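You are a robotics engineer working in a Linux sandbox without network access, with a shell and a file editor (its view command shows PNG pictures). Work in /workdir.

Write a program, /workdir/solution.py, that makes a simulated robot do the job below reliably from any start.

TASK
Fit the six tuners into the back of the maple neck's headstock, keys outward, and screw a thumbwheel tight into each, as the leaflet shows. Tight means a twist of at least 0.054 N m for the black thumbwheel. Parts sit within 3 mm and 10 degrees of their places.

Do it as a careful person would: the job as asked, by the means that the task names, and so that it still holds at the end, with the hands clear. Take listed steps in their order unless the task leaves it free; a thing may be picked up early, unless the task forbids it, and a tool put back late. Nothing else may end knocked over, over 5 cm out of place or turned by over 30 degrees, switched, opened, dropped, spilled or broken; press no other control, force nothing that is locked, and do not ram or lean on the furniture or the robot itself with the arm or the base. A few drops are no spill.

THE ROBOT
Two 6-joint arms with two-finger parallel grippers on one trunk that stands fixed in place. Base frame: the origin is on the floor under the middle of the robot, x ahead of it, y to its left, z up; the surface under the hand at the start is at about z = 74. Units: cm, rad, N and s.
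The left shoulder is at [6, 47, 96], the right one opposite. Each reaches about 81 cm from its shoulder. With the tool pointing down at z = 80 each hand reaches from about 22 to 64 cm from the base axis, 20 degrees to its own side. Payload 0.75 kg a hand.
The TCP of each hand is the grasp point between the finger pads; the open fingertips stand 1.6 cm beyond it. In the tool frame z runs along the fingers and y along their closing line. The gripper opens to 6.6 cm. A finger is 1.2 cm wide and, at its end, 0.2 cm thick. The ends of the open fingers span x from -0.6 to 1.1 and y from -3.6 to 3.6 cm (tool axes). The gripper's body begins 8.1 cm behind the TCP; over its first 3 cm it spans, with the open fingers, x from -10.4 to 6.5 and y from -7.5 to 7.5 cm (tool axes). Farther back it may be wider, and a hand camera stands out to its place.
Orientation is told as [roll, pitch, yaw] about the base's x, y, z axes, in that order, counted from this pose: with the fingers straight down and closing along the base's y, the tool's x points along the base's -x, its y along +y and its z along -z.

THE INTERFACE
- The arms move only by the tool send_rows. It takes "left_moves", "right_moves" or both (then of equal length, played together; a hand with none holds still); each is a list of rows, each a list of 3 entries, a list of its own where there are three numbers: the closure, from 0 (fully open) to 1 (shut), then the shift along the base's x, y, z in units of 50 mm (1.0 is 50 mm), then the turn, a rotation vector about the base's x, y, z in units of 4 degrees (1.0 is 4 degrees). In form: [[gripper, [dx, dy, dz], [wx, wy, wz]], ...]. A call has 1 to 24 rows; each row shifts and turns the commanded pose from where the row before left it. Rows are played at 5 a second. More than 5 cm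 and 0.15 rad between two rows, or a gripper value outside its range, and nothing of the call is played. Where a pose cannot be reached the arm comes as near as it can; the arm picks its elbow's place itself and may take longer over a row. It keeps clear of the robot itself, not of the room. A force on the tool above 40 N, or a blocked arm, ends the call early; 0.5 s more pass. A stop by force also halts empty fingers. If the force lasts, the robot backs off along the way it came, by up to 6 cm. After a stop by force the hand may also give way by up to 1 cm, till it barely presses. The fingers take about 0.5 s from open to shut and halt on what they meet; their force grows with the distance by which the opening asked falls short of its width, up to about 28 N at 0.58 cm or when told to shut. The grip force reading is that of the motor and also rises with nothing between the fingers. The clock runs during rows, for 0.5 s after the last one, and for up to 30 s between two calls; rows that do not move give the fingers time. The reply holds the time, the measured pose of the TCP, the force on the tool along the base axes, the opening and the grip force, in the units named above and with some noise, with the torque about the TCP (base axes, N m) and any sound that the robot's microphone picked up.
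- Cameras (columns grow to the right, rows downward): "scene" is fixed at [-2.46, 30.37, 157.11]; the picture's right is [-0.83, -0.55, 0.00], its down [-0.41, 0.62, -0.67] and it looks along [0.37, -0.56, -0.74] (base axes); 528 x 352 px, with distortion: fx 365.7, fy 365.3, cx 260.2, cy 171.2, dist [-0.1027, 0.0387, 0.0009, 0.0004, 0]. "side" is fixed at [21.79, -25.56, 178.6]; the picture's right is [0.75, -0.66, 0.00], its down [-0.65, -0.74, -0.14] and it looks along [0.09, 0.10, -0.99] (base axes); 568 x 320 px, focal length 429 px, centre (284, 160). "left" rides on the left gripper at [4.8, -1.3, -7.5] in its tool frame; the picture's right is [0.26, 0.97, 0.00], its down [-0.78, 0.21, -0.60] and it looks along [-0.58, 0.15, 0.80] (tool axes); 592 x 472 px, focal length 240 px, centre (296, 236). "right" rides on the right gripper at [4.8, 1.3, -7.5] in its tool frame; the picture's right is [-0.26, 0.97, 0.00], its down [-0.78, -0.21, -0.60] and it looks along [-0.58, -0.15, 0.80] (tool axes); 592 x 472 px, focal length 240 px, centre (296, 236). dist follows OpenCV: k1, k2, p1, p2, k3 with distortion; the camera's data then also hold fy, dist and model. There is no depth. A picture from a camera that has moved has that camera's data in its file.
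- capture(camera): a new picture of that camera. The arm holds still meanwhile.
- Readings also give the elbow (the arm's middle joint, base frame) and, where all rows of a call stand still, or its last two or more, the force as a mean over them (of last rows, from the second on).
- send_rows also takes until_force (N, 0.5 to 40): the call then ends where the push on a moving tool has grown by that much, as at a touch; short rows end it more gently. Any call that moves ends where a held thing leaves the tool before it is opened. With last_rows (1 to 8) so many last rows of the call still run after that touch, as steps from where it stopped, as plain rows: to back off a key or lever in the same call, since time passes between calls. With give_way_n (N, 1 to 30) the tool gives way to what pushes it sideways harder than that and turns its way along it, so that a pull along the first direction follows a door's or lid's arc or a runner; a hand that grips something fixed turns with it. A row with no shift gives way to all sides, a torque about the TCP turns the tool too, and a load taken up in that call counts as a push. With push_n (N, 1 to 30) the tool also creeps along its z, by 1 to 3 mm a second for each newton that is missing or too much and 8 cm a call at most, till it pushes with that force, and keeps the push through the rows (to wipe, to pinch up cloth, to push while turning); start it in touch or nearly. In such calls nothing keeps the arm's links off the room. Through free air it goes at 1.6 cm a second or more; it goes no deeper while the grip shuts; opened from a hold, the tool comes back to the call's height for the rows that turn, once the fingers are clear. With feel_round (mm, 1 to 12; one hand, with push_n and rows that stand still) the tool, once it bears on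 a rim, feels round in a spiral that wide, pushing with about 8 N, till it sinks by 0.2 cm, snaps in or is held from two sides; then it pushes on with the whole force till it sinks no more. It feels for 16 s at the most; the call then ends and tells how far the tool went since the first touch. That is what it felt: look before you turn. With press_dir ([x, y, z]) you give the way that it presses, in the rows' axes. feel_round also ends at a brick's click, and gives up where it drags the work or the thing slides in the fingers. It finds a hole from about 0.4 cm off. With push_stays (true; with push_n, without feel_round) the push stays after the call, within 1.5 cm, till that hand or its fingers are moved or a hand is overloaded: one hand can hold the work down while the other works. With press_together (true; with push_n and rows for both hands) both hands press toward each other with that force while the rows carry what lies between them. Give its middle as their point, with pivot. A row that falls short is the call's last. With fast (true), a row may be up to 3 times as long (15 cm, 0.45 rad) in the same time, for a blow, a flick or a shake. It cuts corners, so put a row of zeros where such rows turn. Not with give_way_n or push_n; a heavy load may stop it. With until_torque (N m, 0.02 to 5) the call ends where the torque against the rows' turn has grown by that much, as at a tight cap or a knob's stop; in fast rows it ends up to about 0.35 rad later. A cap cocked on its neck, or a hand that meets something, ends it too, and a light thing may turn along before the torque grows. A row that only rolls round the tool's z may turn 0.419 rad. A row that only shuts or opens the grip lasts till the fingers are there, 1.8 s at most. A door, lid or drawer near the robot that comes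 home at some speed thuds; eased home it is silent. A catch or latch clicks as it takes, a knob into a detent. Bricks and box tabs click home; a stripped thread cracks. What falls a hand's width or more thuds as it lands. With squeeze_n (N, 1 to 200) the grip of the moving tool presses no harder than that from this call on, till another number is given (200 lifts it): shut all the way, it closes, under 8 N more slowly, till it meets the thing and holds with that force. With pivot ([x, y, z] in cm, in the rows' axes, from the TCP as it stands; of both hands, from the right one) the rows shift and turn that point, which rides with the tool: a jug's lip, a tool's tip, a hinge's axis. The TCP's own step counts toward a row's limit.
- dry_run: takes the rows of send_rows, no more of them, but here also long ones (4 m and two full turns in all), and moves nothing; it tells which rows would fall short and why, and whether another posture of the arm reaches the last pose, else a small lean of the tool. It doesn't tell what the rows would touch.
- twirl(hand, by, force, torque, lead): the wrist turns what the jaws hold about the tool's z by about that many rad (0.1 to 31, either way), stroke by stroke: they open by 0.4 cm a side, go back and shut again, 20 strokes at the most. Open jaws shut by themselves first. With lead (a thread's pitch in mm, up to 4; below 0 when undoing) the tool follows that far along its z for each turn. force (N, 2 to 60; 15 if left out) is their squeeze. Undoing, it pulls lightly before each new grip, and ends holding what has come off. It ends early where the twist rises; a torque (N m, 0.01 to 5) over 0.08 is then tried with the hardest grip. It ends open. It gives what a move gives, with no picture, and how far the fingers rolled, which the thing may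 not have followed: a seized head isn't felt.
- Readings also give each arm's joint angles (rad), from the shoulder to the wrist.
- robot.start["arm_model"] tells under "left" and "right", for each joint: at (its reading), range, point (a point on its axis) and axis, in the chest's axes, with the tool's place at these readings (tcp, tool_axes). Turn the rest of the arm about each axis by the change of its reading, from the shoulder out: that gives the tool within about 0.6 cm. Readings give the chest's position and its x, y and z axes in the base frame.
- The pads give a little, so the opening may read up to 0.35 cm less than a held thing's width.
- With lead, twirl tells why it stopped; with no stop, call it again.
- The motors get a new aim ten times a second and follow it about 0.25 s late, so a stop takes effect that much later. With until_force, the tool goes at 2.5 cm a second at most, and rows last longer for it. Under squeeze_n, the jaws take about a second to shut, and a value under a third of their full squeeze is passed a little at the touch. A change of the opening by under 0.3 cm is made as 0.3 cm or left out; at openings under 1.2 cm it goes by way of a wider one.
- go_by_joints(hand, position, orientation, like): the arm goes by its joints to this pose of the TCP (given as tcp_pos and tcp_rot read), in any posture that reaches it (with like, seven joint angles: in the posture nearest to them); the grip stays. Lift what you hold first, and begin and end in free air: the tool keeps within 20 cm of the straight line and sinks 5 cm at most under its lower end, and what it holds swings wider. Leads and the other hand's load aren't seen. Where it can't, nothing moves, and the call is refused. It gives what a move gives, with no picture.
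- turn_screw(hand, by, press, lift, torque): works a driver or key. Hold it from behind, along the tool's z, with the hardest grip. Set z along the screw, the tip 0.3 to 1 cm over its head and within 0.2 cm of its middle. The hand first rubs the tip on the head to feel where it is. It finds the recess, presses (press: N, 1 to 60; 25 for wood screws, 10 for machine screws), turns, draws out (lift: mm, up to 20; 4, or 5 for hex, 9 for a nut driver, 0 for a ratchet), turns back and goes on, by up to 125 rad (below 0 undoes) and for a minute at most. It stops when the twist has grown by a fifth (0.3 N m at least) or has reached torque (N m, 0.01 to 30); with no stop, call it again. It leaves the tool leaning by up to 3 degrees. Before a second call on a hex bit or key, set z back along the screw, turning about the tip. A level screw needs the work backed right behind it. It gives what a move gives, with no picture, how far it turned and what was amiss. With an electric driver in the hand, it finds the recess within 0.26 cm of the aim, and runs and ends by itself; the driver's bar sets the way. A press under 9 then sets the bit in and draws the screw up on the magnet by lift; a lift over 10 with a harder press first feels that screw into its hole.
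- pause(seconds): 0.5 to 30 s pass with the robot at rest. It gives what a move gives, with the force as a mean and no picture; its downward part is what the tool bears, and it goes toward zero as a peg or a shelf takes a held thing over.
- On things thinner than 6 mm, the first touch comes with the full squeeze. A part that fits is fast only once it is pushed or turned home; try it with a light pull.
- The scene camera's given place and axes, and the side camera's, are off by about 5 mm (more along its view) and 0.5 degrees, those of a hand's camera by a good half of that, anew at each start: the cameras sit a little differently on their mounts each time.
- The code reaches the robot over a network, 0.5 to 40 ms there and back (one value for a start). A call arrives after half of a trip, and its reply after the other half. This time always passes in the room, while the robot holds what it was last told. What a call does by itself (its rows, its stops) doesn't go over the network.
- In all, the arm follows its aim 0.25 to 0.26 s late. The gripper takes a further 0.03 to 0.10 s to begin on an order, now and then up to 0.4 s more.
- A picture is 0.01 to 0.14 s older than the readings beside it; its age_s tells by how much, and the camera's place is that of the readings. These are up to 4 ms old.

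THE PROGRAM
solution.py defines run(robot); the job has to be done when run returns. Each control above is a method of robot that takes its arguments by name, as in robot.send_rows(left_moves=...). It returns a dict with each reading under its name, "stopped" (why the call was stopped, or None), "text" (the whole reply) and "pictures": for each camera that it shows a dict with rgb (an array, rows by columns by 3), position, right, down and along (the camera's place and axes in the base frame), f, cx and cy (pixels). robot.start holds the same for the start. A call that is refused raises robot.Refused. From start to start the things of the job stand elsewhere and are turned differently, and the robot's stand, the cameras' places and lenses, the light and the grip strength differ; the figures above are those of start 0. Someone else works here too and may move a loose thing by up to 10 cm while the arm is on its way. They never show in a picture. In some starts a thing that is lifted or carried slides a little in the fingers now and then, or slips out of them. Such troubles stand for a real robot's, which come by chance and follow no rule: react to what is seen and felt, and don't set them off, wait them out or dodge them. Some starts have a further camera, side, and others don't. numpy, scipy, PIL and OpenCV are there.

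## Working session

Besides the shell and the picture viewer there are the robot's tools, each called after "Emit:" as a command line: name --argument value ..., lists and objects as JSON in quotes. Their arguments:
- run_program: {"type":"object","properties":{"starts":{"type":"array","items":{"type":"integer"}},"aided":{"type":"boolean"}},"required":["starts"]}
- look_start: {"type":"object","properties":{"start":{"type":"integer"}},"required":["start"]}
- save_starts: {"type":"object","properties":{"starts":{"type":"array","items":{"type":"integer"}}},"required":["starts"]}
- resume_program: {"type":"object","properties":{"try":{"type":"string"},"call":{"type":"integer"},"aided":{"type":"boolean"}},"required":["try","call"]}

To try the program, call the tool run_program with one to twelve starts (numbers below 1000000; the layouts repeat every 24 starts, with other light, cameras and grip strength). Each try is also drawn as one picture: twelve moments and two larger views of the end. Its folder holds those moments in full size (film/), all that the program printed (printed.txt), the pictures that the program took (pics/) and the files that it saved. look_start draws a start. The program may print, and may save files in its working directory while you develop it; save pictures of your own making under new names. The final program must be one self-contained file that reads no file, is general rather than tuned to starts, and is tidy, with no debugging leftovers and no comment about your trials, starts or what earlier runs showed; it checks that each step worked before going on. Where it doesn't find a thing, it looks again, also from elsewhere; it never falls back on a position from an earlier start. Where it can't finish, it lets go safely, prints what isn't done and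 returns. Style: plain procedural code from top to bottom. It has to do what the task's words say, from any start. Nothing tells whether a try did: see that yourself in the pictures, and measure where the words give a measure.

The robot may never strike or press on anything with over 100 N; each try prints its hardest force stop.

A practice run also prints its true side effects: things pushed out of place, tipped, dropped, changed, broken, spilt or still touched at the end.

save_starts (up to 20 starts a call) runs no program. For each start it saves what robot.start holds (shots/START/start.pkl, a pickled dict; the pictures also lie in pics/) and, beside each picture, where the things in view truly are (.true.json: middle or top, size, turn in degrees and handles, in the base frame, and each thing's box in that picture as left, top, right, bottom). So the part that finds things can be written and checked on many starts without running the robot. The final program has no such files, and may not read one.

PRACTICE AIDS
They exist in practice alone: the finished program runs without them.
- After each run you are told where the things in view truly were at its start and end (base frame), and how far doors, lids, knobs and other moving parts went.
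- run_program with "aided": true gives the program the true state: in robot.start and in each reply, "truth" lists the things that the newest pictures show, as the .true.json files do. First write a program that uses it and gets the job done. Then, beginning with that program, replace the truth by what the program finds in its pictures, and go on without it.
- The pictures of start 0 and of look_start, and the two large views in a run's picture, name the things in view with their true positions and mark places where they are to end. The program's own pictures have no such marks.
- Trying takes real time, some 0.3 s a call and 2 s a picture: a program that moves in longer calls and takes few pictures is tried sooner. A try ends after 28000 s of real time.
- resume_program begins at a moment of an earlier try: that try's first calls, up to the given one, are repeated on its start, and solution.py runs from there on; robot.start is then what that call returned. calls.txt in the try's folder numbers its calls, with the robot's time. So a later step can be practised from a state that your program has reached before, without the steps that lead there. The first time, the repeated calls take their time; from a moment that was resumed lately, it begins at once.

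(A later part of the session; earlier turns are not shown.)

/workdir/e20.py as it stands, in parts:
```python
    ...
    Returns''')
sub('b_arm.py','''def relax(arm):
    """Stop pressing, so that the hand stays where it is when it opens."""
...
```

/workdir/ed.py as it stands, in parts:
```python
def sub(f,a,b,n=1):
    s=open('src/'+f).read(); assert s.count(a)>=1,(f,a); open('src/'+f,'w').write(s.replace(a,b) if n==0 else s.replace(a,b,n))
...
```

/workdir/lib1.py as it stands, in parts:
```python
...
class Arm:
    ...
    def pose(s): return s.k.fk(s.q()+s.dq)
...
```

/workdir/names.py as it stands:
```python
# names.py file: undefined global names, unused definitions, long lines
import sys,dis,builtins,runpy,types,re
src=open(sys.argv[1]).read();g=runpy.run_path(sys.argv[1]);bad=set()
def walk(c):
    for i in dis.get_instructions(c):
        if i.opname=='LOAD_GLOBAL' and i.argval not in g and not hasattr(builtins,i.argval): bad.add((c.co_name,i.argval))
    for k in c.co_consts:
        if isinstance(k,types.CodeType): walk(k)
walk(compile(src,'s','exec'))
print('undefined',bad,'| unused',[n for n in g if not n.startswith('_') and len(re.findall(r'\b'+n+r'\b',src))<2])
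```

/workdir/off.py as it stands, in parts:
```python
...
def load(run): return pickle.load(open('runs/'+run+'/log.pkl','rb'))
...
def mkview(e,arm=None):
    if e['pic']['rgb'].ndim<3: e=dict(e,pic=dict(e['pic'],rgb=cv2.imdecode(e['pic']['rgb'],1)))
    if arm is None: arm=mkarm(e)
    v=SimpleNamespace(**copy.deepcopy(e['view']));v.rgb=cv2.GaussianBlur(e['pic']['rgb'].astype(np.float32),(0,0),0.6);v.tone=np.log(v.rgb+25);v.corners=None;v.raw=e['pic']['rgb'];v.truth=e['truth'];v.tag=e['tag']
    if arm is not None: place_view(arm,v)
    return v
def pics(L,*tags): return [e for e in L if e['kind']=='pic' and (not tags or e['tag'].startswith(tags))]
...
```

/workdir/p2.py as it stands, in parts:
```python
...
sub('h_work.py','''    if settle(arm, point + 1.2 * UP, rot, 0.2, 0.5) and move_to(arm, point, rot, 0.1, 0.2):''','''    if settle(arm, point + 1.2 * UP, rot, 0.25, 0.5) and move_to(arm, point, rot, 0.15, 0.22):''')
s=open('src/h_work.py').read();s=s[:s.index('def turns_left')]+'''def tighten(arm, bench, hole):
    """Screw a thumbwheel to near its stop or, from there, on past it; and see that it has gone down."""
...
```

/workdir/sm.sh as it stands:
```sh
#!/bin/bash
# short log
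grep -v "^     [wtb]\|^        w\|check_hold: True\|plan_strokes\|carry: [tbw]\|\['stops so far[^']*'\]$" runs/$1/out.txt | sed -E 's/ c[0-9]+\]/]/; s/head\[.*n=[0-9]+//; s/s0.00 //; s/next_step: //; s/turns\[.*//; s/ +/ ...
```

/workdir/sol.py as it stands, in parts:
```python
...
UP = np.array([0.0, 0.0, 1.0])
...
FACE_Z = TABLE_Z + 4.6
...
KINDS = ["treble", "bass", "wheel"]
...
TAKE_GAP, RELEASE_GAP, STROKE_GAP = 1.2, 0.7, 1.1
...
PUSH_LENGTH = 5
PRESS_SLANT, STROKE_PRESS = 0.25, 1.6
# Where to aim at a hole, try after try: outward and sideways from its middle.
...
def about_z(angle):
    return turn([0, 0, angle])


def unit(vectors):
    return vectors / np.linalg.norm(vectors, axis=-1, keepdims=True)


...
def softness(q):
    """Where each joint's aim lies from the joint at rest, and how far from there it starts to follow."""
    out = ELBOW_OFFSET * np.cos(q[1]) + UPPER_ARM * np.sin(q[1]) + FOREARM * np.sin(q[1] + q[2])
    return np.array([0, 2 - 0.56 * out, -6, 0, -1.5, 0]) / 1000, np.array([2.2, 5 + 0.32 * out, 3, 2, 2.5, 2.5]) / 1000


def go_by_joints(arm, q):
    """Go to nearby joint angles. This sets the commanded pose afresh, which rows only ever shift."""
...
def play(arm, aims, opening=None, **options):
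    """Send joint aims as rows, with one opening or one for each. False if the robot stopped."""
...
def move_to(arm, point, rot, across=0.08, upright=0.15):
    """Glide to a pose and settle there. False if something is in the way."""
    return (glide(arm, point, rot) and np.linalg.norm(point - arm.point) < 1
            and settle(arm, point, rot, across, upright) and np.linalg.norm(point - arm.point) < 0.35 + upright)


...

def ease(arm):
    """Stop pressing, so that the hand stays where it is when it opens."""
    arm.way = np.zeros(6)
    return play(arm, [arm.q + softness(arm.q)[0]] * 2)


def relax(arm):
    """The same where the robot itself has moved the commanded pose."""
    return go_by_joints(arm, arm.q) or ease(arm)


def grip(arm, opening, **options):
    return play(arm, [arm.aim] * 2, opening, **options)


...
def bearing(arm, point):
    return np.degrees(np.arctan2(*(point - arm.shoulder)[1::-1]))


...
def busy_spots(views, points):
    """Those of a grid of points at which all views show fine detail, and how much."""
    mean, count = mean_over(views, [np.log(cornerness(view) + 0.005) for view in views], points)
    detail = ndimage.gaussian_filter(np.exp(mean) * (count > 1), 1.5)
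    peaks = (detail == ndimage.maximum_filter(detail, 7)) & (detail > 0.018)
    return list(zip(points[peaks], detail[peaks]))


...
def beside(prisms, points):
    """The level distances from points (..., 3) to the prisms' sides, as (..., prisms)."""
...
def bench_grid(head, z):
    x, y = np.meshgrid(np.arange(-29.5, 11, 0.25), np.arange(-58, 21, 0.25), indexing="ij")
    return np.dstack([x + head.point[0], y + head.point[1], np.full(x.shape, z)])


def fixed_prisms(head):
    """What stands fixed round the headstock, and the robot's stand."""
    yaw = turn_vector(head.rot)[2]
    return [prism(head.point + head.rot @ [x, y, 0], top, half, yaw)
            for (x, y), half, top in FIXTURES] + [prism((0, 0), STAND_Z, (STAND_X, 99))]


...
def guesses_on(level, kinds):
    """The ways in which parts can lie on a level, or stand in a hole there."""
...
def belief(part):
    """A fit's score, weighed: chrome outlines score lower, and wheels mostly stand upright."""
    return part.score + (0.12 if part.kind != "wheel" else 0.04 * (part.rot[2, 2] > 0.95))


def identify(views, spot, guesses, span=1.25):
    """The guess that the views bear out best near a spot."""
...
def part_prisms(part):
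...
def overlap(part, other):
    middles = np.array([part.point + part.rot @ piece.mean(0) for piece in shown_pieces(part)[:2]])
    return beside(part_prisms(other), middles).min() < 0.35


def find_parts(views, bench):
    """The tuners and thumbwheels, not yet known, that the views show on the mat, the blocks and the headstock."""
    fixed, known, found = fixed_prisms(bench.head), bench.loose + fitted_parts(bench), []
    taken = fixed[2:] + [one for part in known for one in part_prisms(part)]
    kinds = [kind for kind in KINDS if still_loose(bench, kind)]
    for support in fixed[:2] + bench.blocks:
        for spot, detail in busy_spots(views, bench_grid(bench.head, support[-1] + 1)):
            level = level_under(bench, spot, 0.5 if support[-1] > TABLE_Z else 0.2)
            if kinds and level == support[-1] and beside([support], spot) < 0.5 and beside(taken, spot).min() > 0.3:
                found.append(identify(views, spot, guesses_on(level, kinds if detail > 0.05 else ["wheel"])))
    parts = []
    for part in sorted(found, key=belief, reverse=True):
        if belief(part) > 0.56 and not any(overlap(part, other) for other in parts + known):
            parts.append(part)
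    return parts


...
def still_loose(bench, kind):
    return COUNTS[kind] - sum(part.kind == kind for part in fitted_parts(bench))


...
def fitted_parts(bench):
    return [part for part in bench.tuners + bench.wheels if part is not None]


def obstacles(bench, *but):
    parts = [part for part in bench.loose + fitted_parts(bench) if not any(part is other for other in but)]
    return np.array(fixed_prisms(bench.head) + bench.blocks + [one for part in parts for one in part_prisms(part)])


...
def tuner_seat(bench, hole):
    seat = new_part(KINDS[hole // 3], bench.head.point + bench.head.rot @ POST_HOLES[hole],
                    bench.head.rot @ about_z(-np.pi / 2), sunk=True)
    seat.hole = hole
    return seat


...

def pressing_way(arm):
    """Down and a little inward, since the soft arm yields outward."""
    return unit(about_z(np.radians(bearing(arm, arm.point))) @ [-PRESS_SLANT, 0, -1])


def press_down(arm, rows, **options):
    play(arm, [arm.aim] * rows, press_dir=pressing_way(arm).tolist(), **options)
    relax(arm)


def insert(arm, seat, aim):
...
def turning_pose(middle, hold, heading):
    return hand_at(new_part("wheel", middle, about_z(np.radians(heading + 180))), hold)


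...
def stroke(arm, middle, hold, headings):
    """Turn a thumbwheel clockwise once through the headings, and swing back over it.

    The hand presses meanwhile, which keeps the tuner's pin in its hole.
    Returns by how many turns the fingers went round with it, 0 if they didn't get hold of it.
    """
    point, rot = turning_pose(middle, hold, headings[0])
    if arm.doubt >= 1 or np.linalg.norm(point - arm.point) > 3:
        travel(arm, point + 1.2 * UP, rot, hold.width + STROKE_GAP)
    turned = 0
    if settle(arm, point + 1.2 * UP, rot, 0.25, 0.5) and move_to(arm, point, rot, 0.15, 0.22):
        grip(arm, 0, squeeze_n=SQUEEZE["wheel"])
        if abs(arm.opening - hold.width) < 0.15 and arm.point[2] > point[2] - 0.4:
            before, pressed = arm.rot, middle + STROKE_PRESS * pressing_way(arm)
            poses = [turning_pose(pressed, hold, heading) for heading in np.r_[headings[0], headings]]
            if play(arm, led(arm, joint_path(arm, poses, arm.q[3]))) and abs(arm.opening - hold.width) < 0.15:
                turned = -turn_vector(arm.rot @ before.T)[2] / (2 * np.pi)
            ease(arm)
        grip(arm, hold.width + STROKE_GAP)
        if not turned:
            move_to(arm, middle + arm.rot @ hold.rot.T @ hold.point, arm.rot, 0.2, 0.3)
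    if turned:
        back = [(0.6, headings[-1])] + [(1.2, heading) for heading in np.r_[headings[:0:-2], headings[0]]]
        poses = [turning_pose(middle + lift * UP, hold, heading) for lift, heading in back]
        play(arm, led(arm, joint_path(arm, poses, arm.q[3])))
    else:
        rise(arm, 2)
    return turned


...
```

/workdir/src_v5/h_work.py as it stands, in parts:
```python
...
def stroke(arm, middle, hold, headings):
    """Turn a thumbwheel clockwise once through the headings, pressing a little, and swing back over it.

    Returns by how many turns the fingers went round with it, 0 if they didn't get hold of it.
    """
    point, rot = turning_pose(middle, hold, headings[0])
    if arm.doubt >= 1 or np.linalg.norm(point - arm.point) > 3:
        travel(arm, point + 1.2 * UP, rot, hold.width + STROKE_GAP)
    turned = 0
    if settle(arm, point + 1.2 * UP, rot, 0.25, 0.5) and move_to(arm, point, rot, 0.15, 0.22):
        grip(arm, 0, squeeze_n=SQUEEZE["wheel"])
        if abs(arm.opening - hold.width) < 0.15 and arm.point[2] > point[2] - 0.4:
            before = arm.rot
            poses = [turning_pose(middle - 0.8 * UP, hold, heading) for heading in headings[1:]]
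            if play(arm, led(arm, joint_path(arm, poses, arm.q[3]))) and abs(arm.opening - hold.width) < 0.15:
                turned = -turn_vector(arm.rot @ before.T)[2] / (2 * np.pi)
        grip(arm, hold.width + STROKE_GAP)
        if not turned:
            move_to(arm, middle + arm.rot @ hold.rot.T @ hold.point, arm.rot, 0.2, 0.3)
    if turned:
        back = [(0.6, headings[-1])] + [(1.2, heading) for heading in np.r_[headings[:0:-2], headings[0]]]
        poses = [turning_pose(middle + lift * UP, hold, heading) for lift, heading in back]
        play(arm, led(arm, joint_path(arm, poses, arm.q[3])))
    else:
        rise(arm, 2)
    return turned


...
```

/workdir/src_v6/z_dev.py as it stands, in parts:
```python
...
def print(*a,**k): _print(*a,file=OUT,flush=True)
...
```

```bash
cd /workdir; cat > e26.py <<'E'
from ed import *
f='src/e_find.py'
sub(f,'''    taken = fixed[2:] + [one for part in known for one in part_prisms(part)]
''','''    standing = fixed[2:] + [one for part in known for one in part_prisms(part)]
''')
sub(f,'''    for support in fixed[:2] + bench.blocks:
''','''    for support in fixed[:2] + bench.blocks:
        taken = [one for one in standing if one[-1] > support[-1]]
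''')
f='src/h_work.py'
sub(f,'''    """Turn a thumbwheel clockwise once through the headings, and swing back over it.

    The hand presses meanwhile, which keeps the tuner's pin in its hole.
''','''    """Turn a thumbwheel clockwise once through the headings, pressing a little, and swing back over it.

''')
sub(f,'''            before, pressed = arm.rot, middle + STROKE_PRESS * pressing_way(arm)
            poses = [turning_pose(pressed, hold, heading) for heading in np.r_[headings[0], headings]]
''','''            before = arm.rot
            poses = [turning_pose(middle - STROKE_PRESS * UP, hold, heading) for heading in headings[1:]]
''')
sub(f,'''            ease(arm)
''','')
sub('src/a_head.py','0.25, 1.6','0.25, 0.8')
E
python3 e26.py; ./b.sh x3; python3 names.py sol.py
cat > t95.py <<'E'
from off import *
import os,multiprocessing as mp
def job(r):
    L=load(r);P=pics(L);out=[];G=[]
    for e in P:
        if G and G[-1][-1]['tag']==e['tag'] and e['n']-G[-1][-1]['n']<=3 and (e['tag']=='survey' or len(G[-1])<3): G[-1].append(e)
        else: G.append([e])
    d=[e['d'] for e in L if e['kind']=='mark'][0];n=0;t0=time.time()
    for E in G:
        if E[0]['tag'] not in('survey','review','inspect') or len(E)<3 or E[-1]['bench'] is None: continue
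        if E[0]['tag']=='review' and sum(t>0 for t in E[-1]['bench'].turns)>2: continue
        V=[mkview(e) for e in E];b=copy.deepcopy(E[-1]['bench']);n+=1
        # pretend that seated tuners are known
        for h in range(6):
            s=tuner_seat(b,h)
            if not b.tuners[h] and any('tuner' in t['name'] and np.linalg.norm(np.array(t['centre'])+d-s.point-s.rot@[-.4,1.45*(1 if h<3 else -1),-.6])<.6 for t in E[-1]['truth']): b.tuners[h]=s
        fixed=fixed_prisms(b.head);known=b.loose+fitted_parts(b)
        taken=[o for o in fixed[2:]+[one for p in known for one in part_prisms(p)] if o[-1]>FACE_Z]
        kinds=[k for k in KINDS if still_loose(b,k)]
        for spot,detail in busy_spots(V,bench_grid(b.head,FACE_Z+1)):
            if kinds and beside([fixed[1]],spot)<.5 and beside(taken,spot).min()>.3:
                p=identify(V,spot,guesses_on(FACE_Z,kinds if detail>.05 else['wheel']))
                if belief(p)>.5 and not any(overlap(p,o) for o in known):
                    t=min(E[-1]['truth'],key=lambda t:np.linalg.norm(np.array(t['centre'])+d-p.point))
                    out.append(f"{r} {E[-1]['n']} {E[0]['tag']} {p.kind} {(p.point-b.head.point).round(1)} up{p.rot[2].round(1)} b{belief(p):.2f} det{detail:.3f} | {t['name'][:8]} {np.linalg.norm(np.array(t['centre'])+d-p.point):.1f}")
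    return r,n,round(time.time()-t0),out
R=[r for r in sorted(os.listdir('runs')) if r[:3] in sys.argv[1:]]
with mp.Pool(2) as p:
    for r,n,t,out in p.imap(job,R): print(r,n,t,len(out),*out[:8],sep=' ' if not out else '\n   ',flush=True)
E
OMP_NUM_THREADS=1 timeout 560 python3 t95.py 045
```

```text
undefined set() | unused ['run']
045_start170
   53
   19
   14
   045_start170 50 inspect bass [-5.2 -3.3  0.1] up[-0.  0.  1.] b0.51 det0.072 | treble s 5.2
   045_start170 92 inspect bass [-0.3 -4.6  0.6] up[0.  0.3 1. ] b0.52 det0.055 | black th 9.1
   045_start170 185 inspect wheel [-5.7 -9.2  0.6] up[ 0.7 -0.   0.7] b0.64 det0.022 | black th 4.9
   045_start170 185 inspect treble [-5.2 -3.3  0.1] up[-0.1 -0.   1. ] b0.53 det0.071 | treble s 5.4
   045_start170 185 inspect bass [-5.1  0.1  0.1] up[-0.1 -0.   1. ] b0.51 det0.090 | treble s 4.6
   045_start170 191 inspect bass [-4.9 -3.3 -0. ] up[ 0. -0.  1.] b0.52 det0.070 | treble s 5.5
   045_start170 191 inspect bass [-5.1  0.1  0.1] up[-0.1 -0.   1. ] b0.51 det0.094 | treble s 4.6
   045_start170 191 inspect bass [-3.  3.  0.] up[-0.  0.  1.] b0.51 det0.080 | treble s 6.9
045_start173
   27
   15
   15
   045_start173 48 inspect bass [-4.2  3.2 -0. ] up[0. 0. 1.] b0.51 det0.059 | treble s 8.7
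   045_start173 48 inspect bass [-3.  -0.6  0. ] up[-0.  0.  1.] b0.51 det0.090 | treble s 9.4
   045_start173 83 review treble [-4.6  2.1  1.3] up[0.9 0.1 0.4] b0.57 det0.051 | treble s 9.2
   045_start173 83 review bass [-4.4  2.5  0.9] up[ 0.1 -0.   1. ] b0.60 det0.062 | treble s 8.8
   045_start173 83 review wheel [ 2.9 -3.5 -0. ] up[-0. -0.  1.] b0.54 det0.049 | treble s 8.3
   045_start173 83 review wheel [ 3.6 -7.3  0. ] up[-0.  0.  1.] b0.51 det0.025 | treble s 12.0
   045_start173 89 inspect treble [-4.3 -4.2 -0. ] up[-0. -0.  1.] b0.51 det0.067 | treble s 9.5
   045_start173 89 inspect bass [-4.9  2.8  0.9] up[-0.  0.  1.] b0.56 det0.089 | treble s 8.9
045_start175
   18
   19
   16
   045_start175 50 inspect bass [-5.5 -2.8  0. ] up[-0.  0.  1.] b0.50 det0.097 | treble s 6.7
   045_start175 50 inspect treble [-3.6  0.1  0.5] up[-0.  -0.3  1. ] b0.51 det0.082 | treble s 8.4
   045_start175 89 inspect bass [-5.1 -4.2  1.2] up[ 0.9 -0.1  0.4] b0.51 det0.067 | treble s 7.9
   045_start175 125 inspect treble [-5.4 -3.6  0.1] up[-0.  0.  1.] b0.51 det0.076 | treble s 6.8
   045_start175 125 inspect bass [-5.5  0.2  0.1] up[-0. -0.  1.] b0.51 det0.094 | treble s 6.4
   045_start175 210 survey bass [-1.2 -5.5  1.5] up[ 1.  -0.1 -0. ] b0.77 det0.074 | bass sid 1.6
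   045_start175 216 review bass [-1.3 -5.4  1.5] up[ 1.  -0.1 -0. ] b0.90 det0.072 | bass sid 1.7
   045_start175 222 inspect bass [-3.1 -5.4  1. ] up[ 0. -0.  1.] b0.67 det0.068 | bass sid 3.5
045_start177
   23
   10
   8
   045_start177 48 inspect bass [-5.7  3.9 -0. ] up[-0.1 -0.1  1. ] b0.56 det0.059 | treble s 7.9
   045_start177 48 inspect treble [-2.9  0.5 -0. ] up[0. 0. 1.] b0.53 det0.072 | treble s 10.6
   045_start177 84 inspect treble [ 2.2 -0.9  0.9] up[-0. -0.  1.] b0.52 det0.068 | treble s 5.8
   045_start177 120 inspect treble [-5.8 -3.5  0.1] up[-0.   0.1  1. ] b0.53 det0.058 | treble s 8.4
   045_start177 149 inspect bass [-6.   1.2  0.5] up[-0.   0.3  0.9] b0.51 det0.064 | treble s 10.2
   045_start177 190 inspect bass [-3.  -1.5 -0. ] up[-0.  0.  1.] b0.57 det0.072 | bass sid 6.1
   045_start177 223 review wheel [ 3.5 -8.1  0. ] up[ 0. -0.  1.] b0.52 det0.020 | treble s 4.6
   045_start177 257 review wheel [-4.7 -7.   0.8] up[-0.  0.  1.] b0.56 det0.022 | bass sid 3.7
045_start178
   41
   10
   4
   045_start178 103 inspect bass [-2.9 -1.3 -0. ] up[0. 0. 1.] b0.50 det0.051 | treble s 9.2
   045_start178 150 inspect treble [-3.4 -3.7  0. ] up[-0. -0.  1.] b0.55 det0.056 | treble s 8.6
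   045_start178 370 review wheel [-4.8 -6.9  0.8] up[ 0. -0.  1.] b0.52 det0.019 | bass sid 3.7
   045_start178 1592 inspect wheel [-3.5  0.2 -0.1] up[-0.  0.  1.] b0.56 det0.056 | bass sid 4.0
045_start179
   27
   13
   19
   045_start179 48 inspect bass [-5.9  0.4  0.1] up[-0.1  0.   1. ] b0.61 det0.074 | treble s 8.7
   045_start179 48 inspect bass [-5.9  4.8  0.1] up[-0.1 -0.   1. ] b0.56 det0.081 | treble s 8.8
   045_start179 48 inspect bass [-4.7 -4.1  1.3] up[ 0.9 -0.1  0.5] b0.58 det0.085 | black th 10.5
   045_start179 87 review bass [-3.8  3.2  1.2] up[ 0.9 -0.1  0.4] b0.53 det0.067 | treble s 8.1
   045_start179 87 review treble [ 3.2 -3.7  1.1] up[0.4 0.9 0. ] b0.60 det0.055 | treble s 8.3
   045_start179 87 review wheel [ 3.4 -4.1  0.6] up[0.7 0.  0.7] b0.56 det0.026 | treble s 8.6
   045_start179 93 inspect bass [-5.8 -2.6  0.8] up[ 0.1 -0.1  1. ] b0.55 det0.083 | treble s 9.6
   045_start179 93 inspect bass [-3.2 -1.4  0.1] up[0. 0. 1.] b0.53 det0.088 | treble s 9.3
045_start180
   35
   14
   7
   045_start180 42 survey bass [ 2.2 -0.1  0.9] up[-0. -0.  1.] b0.51 det0.102 | treble s 16.2
   045_start180 42 survey bass [3.2 3.9 0. ] up[-0.  0.  1.] b0.50 det0.115 | treble s 15.2
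   045_start180 84 review treble [-4.7  4.7  1.5] up[1.  0.1 0. ] b0.52 det0.058 | treble s 9.1
   045_start180 90 inspect treble [-5.7 -4.2  0.1] up[-0.   0.1  1. ] b0.50 det0.087 | treble s 8.6
   045_start180 90 inspect bass [ 2.3 -0.4  1. ] up[-1.   0.3 -0. ] b0.53 det0.086 | treble s 5.4
   045_start180 125 inspect bass [-4.   3.7 -0.1] up[0. 0. 1.] b0.51 det0.053 | treble s 8.3
   045_start180 214 inspect wheel [ 0.3 -4.4  0.8] up[-0.  0.  1.] b0.50 det0.020 | treble s 4.3
045_start182
   37
   17
   15
   045_start182 48 inspect bass [-5.8 -3.7  0.1] up[-0.1 -0.   1. ] b0.53 det0.078 | black th 8.7
   045_start182 48 inspect treble [-6.  -0.6  0.1] up[-0.1  0.   1. ] b0.56 det0.091 | treble s 8.1
   045_start182 48 inspect bass [-5.6  3.5  0. ] up[-0.1  0.   1. ] b0.53 det0.101 | treble s 7.4
   045_start182 48 inspect wheel [-0.7  7.1  0.6] up[ 0.8 -0.   0.7] b0.50 det0.030 | treble s 12.0
   045_start182 48 inspect treble [1.7 3.1 0.9] up[-0.   0.1  1. ] b0.55 det0.080 | treble s 14.6
   045_start182 76 review bass [-4.5  3.   0.6] up[0.  0.3 0.9] b0.58 det0.061 | treble s 8.8
   045_start182 198 inspect bass [-4.9  0.8 -0.1] up[-0. -0.  1.] b0.58 det0.076 | treble s 9.0
   045_start182 198 inspect bass [-5.   4.2 -0.1] up[0. 0. 1.] b0.56 det0.087 | treble s 7.9
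045_start183
   32
   10
   2
   045_start183 76 inspect treble [-5.4 -0.1 -0.1] up[-0.1 -0.   1. ] b0.54 det0.063 | treble s 6.9
   045_start183 220 inspect wheel [-3.5  0.6 -0.1] up[-0. -0.  1.] b0.51 det0.034 | bass sid 3.9
045_start188
   28
   13
   23
   045_start188 48 inspect treble [-6.  -4.5  0.2] up[-0.  0.  1.] b0.57 det0.071 | treble s 8.3
   045_start188 48 inspect treble [-6.  -0.5  0.1] up[-0.1  0.   1. ] b0.55 det0.082 | treble s 8.1
   045_start188 48 inspect bass [-5.2  3.3  1. ] up[-0.  0.  1.] b0.53 det0.090 | treble s 6.9
   045_start188 48 inspect bass [2.2 4.7 0.9] up[-0. -0.  1.] b0.52 det0.084 | treble s 12.4
   045_start188 76 review treble [-4.4  1.8  1.5] up[1.  0.2 0. ] b0.59 det0.051 | treble s 8.5
   045_start188 76 review bass [-4.5  3.3  0.9] up[0. 0. 1.] b0.63 det0.059 | treble s 7.2
   045_start188 76 review bass [ 2.9 -4.7  1.1] up[ 0.4 -0.9  0. ] b0.54 det0.055 | treble s 9.3
   045_start188 76 review wheel [ 3.7 -7.6  0. ] up[ 0. -0.  1.] b0.50 det0.023 | treble s 12.0Traceback (most recent call last):
  File "/workdir/e26.py", line 3, in <module>
    sub(f,'''    taken = fixed[2:] + [one for part in known for one in part_prisms(part)]
    ~~~^^^^^^^^^^^^^^^^^^^^^^^^^^^^^^^^^^^^^^^^^^^^^^^^^^^^^^^^^^^^^^^^^^^^^^^^^^^^^^^^^^
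    ''','''    standing = fixed[2:] + [one for part in known for one in part_prisms(part)]
    ^^^^^^^^^^^^^^^^^^^^^^^^^^^^^^^^^^^^^^^^^^^^^^^^^^^^^^^^^^^^^^^^^^^^^^^^^^^^^^^^^^^^^^
    ''')
    ^^^^
  File "/workdir/ed.py", line 2, in sub
    s=open('src/'+f).read(); assert s.count(a)>=1,(f,a); open('src/'+f,'w').write(s.replace(a,b) if n==0 else s.replace(a,b,n))
      ~~~~^^^^^^^^^^
FileNotFoundError: [Errno 2] No such file or directory: 'src/src/e_find.py'
```

```bash
cd /workdir; sed -i "s#src/##g" e26.py; cat >> e26.py <<'E'
f='e_find.py'
sub(f,'''                found.append(identify(views, spot, guesses_on(level, kinds if detail > 0.05 else ["wheel"])))
''','''                part = identify(views, spot, guesses_on(level, kinds if detail > 0.05 else ["wheel"]))
                # The headstock's holes and edges bear out a false guess more easily.
                if belief(part) > (0.7 if level == FACE_Z else 0.56):
                    found.append(part)
''')
sub(f,'''        if belief(part) > 0.56 and not any(''','''        if not any(''')
E
python3 e26.py; ./b.sh x3; python3 names.py sol.py; sed -i 's/belief(p)>.5 /belief(p)>.62 /; s/print(r,n,t,len(out),\*out\[:8\].*/[print(o,flush=True) for o in out[:8]]/' t95.py; OMP_NUM_THREADS=1 timeout 560 python3 t95.py 045 040 037 033
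```

```text
undefined set() | unused ['run']
033_start108 48 inspect bass [-5.8 -3.6  0.1] up[-0.  0.  1.] b0.63 det0.057 | treble s 8.6
033_start110 48 inspect treble [2.2 3.1 0.9] up[ 0. -0.  1.] b0.63 det0.057 | treble s 15.0
033_start110 92 review treble [2.7 3.9 0.2] up[-0.1  0.   1. ] b0.80 det0.114 | treble s 1.7
033_start110 215 inspect wheel [-5.7 -9.   0.7] up[ 0.7 -0.   0.7] b0.66 det0.029 | black th 5.8
033_start116 143 inspect wheel [-6.  -3.7  0.7] up[ 0.8 -0.   0.7] b0.65 det0.020 | treble s 11.0
033_start116 237 review wheel [ 3.1 -8.3  0. ] up[-0.  0.  1.] b0.63 det0.022 | treble s 4.8
033_start98 50 inspect wheel [-5.7 -9.3  0.7] up[0.7 0.  0.7] b0.67 det0.023 | black th 4.9
037_start127 260 inspect bass [ 2.7  2.2 -0. ] up[ 0. -0.  1.] b0.65 det0.054 | treble s 2.4
037_start139 218 review wheel [-3.8 -7.4  0.9] up[ 1.  0. -0.] b0.62 det0.020 | bass sid 8.1
037_start142 224 inspect bass [-5.   3.3  0.8] up[ 0. -0.  1.] b0.63 det0.093 | bass sid 2.0
040_start146 124 inspect bass [-0.2 -4.8  0.6] up[0.  0.3 0.9] b0.62 det0.072 | black th 8.7
040_start146 221 inspect bass [-4.7 -3.3 -0.1] up[ 0. -0.  1.] b0.62 det0.087 | treble s 5.4
040_start146 257 inspect bass [-5.9  0.7  0.1] up[-0.1  0.1  1. ] b0.63 det0.070 | tuner bl 8.8
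040_start146 323 review wheel [-5.2 -7.8  0.8] up[ 0. -0.  1.] b0.63 det0.021 | black th 5.1
040_start149 77 review bass [-4.4  0.6  1.5] up[ 1.  -0.2  0. ] b0.65 det0.051 | treble s 9.9
040_start149 77 review treble [2.4 4.1 0.4] up[-0.1 -0.3  0.9] b0.65 det0.142 | treble s 2.1
040_start149 154 review treble [2.7 4.3 0.2] up[-0. -0.  1.] b0.72 det0.117 | treble s 1.5
040_start149 224 review treble [-4.4  3.1  0.5] up[-0.  -0.3  1. ] b0.62 det0.054 | treble s 8.6
040_start149 436 review wheel [-4.7 -7.   0.8] up[-0.  0.  1.] b0.62 det0.030 | bass sid 3.8
040_start151 128 review treble [ 2.9 -0.   0.1] up[-0.   0.1  1. ] b0.70 det0.068 | treble s 1.4
040_start153 245 review wheel [ 3.2 -8.3 -0. ] up[ 0. -0.  1.] b0.63 det0.024 | treble s 4.8
040_start153 681 inspect wheel [ 4.3 -4.9  1. ] up[ 1. -0. -0.] b0.63 det0.031 | treble s 2.1
040_start163 82 inspect wheel [-5.9 -3.3  0.7] up[0.8 0.  0.6] b0.68 det0.047 | treble s 6.6
040_start163 117 inspect wheel [-5.3 -9.4  0.7] up[ 0.8 -0.   0.6] b0.69 det0.039 | black th 8.7
045_start170 185 inspect wheel [-5.7 -9.2  0.6] up[ 0.7 -0.   0.7] b0.64 det0.022 | black th 4.9
045_start175 210 survey bass [-1.2 -5.5  1.5] up[ 1.  -0.1 -0. ] b0.77 det0.074 | bass sid 1.6
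045_start175 216 review bass [-1.3 -5.4  1.5] up[ 1.  -0.1 -0. ] b0.90 det0.072 | bass sid 1.7
045_start175 222 inspect bass [-3.1 -5.4  1. ] up[ 0. -0.  1.] b0.67 det0.068 | bass sid 3.5
045_start175 247 review bass [-1.2 -5.5  1.4] up[ 1.  -0.1  0. ] b0.87 det0.071 | bass sid 1.7
045_start175 316 review bass [-1.4 -5.6  1.5] up[ 1.  -0.2 -0. ] b0.87 det0.074 | bass sid 1.6
045_start175 534 survey bass [-1.6 -5.7  1.5] up[ 1.  -0.1 -0. ] b0.87 det0.075 | bass sid 1.7
045_start175 577 survey bass [-1.6 -5.7  1.5] up[ 1.  -0.1 -0. ] b0.83 det0.070 | bass sid 1.6
045_start188 76 review bass [-4.5  3.3  0.9] up[0. 0. 1.] b0.63 det0.059 | treble s 7.2
045_start188 204 review wheel [ 3.  -8.2 -0. ] up[ 0. -0.  1.] b0.64 det0.021 | treble s 4.8
```

```bash
cd /workdir; cat > e27.py <<'E'
from ed import *
sub('e_find.py','(0.7 if level','(0.73 if level')
sub('h_work.py','''        grip(arm, hold.width + STROKE_GAP)
        if not turned:
            move_to(arm, middle + arm.rot @ hold.rot.T @ hold.point, arm.rot, 0.2, 0.3)
''','''        if not turned:
            relax(arm)
        grip(arm, hold.width + STROKE_GAP * (1 if turned else 2))
''')
sub('b_arm.py','''def ease(arm):
    """Stop pressing, so that the hand stays where it is when it opens."""
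    arm.way = np.zeros(6)
    return play(arm, [arm.q + softness(arm.q)[0]] * 2)


def relax(arm):
    """The same where the robot itself has moved the commanded pose."""
    return go_by_joints(arm, arm.q) or ease(arm)
''','''def relax(arm):
    """Stop pressing, so that the hand stays where it is when it opens."""
    if not go_by_joints(arm, arm.q):
        arm.way = np.zeros(6)
        play(arm, [arm.q + softness(arm.q)[0]] * 2)
''')
sub('h_work.py','''def pressing_way(arm):
    """Down and a little inward, since the soft arm yields outward."""
    return unit(about_z(np.radians(bearing(arm, arm.point))) @ [-PRESS_SLANT, 0, -1])


def press_down(arm, rows, **options):
    play(arm, [arm.aim] * rows, press_dir=pressing_way(arm).tolist(), **options)
''','''def press_down(arm, rows, **options):
    """Press down and a little inward, since the soft arm yields outward."""
    inward = about_z(np.radians(bearing(arm, arm.point))) @ [-PRESS_SLANT, 0, -1]
    play(arm, [arm.aim] * rows, press_dir=unit(inward).tolist(), **options)
''')
E
python3 e27.py; ./b.sh x3; python3 names.py sol.py; grep -n "relax" src/[a-h]*.py; cat rs.py; cat src/x15.py; python3 rs.py 045_start175 316 x15
```

```text
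undefined set() | unused ['run']
src/b_arm.py:265:def relax(arm):
src/h_work.py:64:    relax(arm)
src/h_work.py:127:    relax(arm)
src/h_work.py:321:            relax(arm)
# rs.py run call exp : dev build that resumes from a mark or any logged call
import sys,pickle,zlib,base64,os,sol
L=pickle.load(open(f'runs/{sys.argv[1]}/log.pkl','rb'));M=[e for e in L if e['kind']=='mark'];n=int(sys.argv[2])
e=[e for e in M if e['n']==n]
if e: e=e[0]
else:
    print([e['n'] for e in M])
    e=dict(n=n,arm=[e for e in L if e['n']==n][-1]['arm'],bench=[e for e in L if e['n']<=n and e.get('bench')][-1]['bench'],d=M[0]['d'])
os.system(f'./b.sh {sys.argv[3]}')
open('solution.py','a').write('\nBLOB=%r\n'%base64.b64encode(zlib.compress(pickle.dumps(e))))
def run(robot):
    robot=Proxy(robot)
    try:
        arm,bench=resume(robot,BLOB);hole=open_holes(bench)[0];bench.setbacks=1
        for _ in range(8):
            next_step(arm,bench);bench.setbacks+=1
            if bench.tuners[hole]: break
    finally: dump()
```

Emit:
resume_program --try "045_start175" --call 316 --aided true

```text
start 175: the program ran to its end; ended at 708 s after 82 calls; force stops 1, the hardest at 40 N; side effects: none; picture: runs/046_start175/film.png
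truly, at the start (base frame, cm): treble side tuner middle [52.3, -0.4, 76.6], turned -85.0 degrees; treble side tuner middle [52.8, -5.9, 76.6], turned -85.0 degrees; treble side tuner middle [53.2, -11.4, 76.6], turned -85.0 degrees; bass side tuner middle [47.0, 7.6, 75.3], turned -51.0 degrees; bass side tuner middle [45.5, -6.5, 76.6], turned -85.0 degrees; bass side tuner middle [45.9, -12.0, 76.6], turned -85.0 degrees; black thumbwheel middle [39.1, -24.0, 74.8], turned 156.0 degrees; black thumbwheel middle [39.1, -7.2, 74.8], turned 77.0 degrees; black thumbwheel middle [49.9, -39.1, 74.8], turned -148.0 degrees; black thumbwheel middle [57.1, -25.5, 74.8], turned 150.0 degrees; black thumbwheel middle [51.6, -33.9, 75.5], turned 13.0 degrees; black thumbwheel middle [55.9, -18.6, 74.8], turned 17.0 degrees; thumbwheel block middle [48.3, -27.0, 74.8], turned -90.0 degrees; tuner block middle [49.1, -6.4, 75.6], turned -85.0 degrees; maple guitar neck middle [64.3, -29.2, 77.6], turned -90.0 degrees; red tape gun middle [55.7, 19.4, 76.9], turned 2.0 degrees
truly, at the end (base frame, cm): treble side tuner middle [68.3, -4.5, 78.0], turned -89.0 degrees; treble side tuner middle [68.4, -8.6, 78.0], turned -93.0 degrees; treble side tuner middle [68.4, -0.6, 78.0], turned -93.0 degrees; bass side tuner middle [60.0, -4.5, 78.0], turned -93.0 degrees; bass side tuner middle [60.0, -0.6, 78.0], turned -90.0 degrees; bass side tuner middle [60.0, -8.6, 78.0], turned -88.0 degrees; black thumbwheel middle [39.1, -24.0, 74.8], turned 156.0 degrees; black thumbwheel middle [39.1, -7.2, 74.8], turned 77.0 degrees; black thumbwheel middle [49.9, -39.1, 74.8], turned -148.0 degrees; black thumbwheel middle [57.1, -25.5, 74.8], turned 150.0 degrees; black thumbwheel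 middle [51.6, -33.9, 75.5], turned 13.0 degrees; black thumbwheel middle [55.9, -18.6, 74.8], turned 17.0 degrees; tuner block middle [49.1, -6.5, 75.6], turned -84.0 degrees; tuner leaflet middle [81.3, -12.2, 87.3], turned -90.0 degrees; maple guitar neck middle [64.2, -29.3, 77.6], turned -90.0 degrees; thumbwheel block middle [48.3, -27.0, 74.8], turned -90.0 degrees
truly, parts that move: brown carton right bottom flap turns from 90 (shut) to 0 (open) degrees: -0 at the start, -0 to -0 on the way, -0 at the end; brown carton back bottom flap turns from 90 (shut) to 0 (open) degrees: 0 at the start, 0 to 0 on the way, 0 at the end
```

```bash
cd /workdir; ./sm.sh 046_start175 170; grep -h "!!" runs/04[05]*/out.txt runs/03[137]*/out.txt | grep -v stroke | cut -c1-170 | sed 's/the right tool went since the first touch//' | head -40
```

```text
[352 608s] survey: [[48.9, -6.4, 77.2], [47.9, -26.9, 75.6]] => 111011
   [358 629s] inspect: b[ 62.57 -10.63 80.08] y144 t90 s0.80 |true[0.05 0. 0.01] y143 t90 n=7
   [367 647s] take: True w4.8 h44 l41 flip s8 open4.71 b[ 62.43 -10.72 80.94] y141 t90 |true[-0.01 -0.02 0.07] y140 t90
   [389 695s] press_down: b[61.29 -8.93 78.57] y-87 t3 |true[-0.04 -0.07 0.11] y-88 t0
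   [389 695s] insert: True off[-0.18 0.02 -0.03] b[61.29 -8.93 78.57] y-87 t3 |true[-0.04 -0.07 0.11] y-88 t0
   [398 708s] review: 3 b*[61.32 -9.05 78.6 ] y-88 t1 s0.77 |true[-0.08 0.07 0.02] y-88 t0 => 111111
!! 313 press_down 602.4 [': [0.29, 0.1, -0.04]', 'stopped in row 10 (right hand): the force on the tool passed its limit at 40 N 
!! 349 press_down 679.0 [': [0.14, 0.06, 0.03]', 'stopped in row 10 (right hand): the force on the tool passed its limit at 40 N 
!! 309 press_down 601.0 [': [0.39, 0.16, -0.08]', 'stopped in row 10 (right hand): the force on the tool passed its limit at 40 N
!! 136 take 231.8 ['stopped in row 5 (right hand): the force on the tool passed its limit at 40 N (the readings are from after the stop); the commanded pose is now the me
!! 152 take 255.5 ['stopped in row 5 (right hand): the force on the tool passed its limit at 40 N (the readings are from after the stop); the commanded pose is now the me
!! 58 take 96.1 ['stopped in row 4 (right hand): the held thing left the tool; the commanded pose is now the measured one']
!! 304 press_down 556.9 [': [0.4, 0.16, -0.01]', 'stopped in row 10 (right hand): the force on the tool passed its limit at 40 N 
!! 180 press_down 324.5 [': [0.31, 0.16, -0.07]', 'stopped in row 10 (right hand): the force on the tool passed its limit at 40 N
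!! 109 press_down 188.6 [': [-0.13, -0.06, -0.01]', 'stopped in row 10 (right hand): the force on the tool passed its limit at 40
!! 171 carry 305.7 ['stopped in row 12 (right hand): the held thing left the tool; the commanded pose is now the measured one']
!! 203 press_down 347.7 [': [0.4, 0.23, -0.12]', 'stopped in row 10 (right hand): the force on the tool passed its limit at 40 N 
!! 129 press_down 252.2 [': [0.3, 0.21, 0.0]', 'stopped in row 10 (right hand): the force on the tool passed its limit at 40 N (t
!! 267 press_down 483.2 [': [0.16, 0.1, -0.05]', 'stopped in row 10 (right hand): the force on the tool passed its limit at 40 N 
!! 618 carry 1226.9 ['stopped in row 6 (right hand): the held thing left the tool; the commanded pose is now the measured one']
!! 269 feel_for_hole 552.0 [': [0.22, 0.11, -0.04]', 'stopped in row 10 (right hand): the force on the tool passed its limit at 4
!! 345 carry 628.6 ['stopped in row 7 (right hand): the held thing left the tool; the commanded pose is now the measured one']
!! 81 press_down 132.3 [': [-0.14, -0.01, 0.16]', 'stopped in row 10 (right hand): the force on the tool passed its limit at 40 N
!! 83 press_down 142.0 [': [-0.05, -0.06, -0.02]', 'stopped in row 10 (right hand): the force on the tool passed its limit at 40 
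```

```bash
cd /workdir; sed -i '/^MOST_SETBACKS=/d' src/z_dev.py; ./b.sh x3; python3 names.py sol.py; cp -r src src_v7; df -h /workdir | tail -1
```

```text
undefined set() | unused ['run']
/dev/vda        252G   12G   70G  15% /
```

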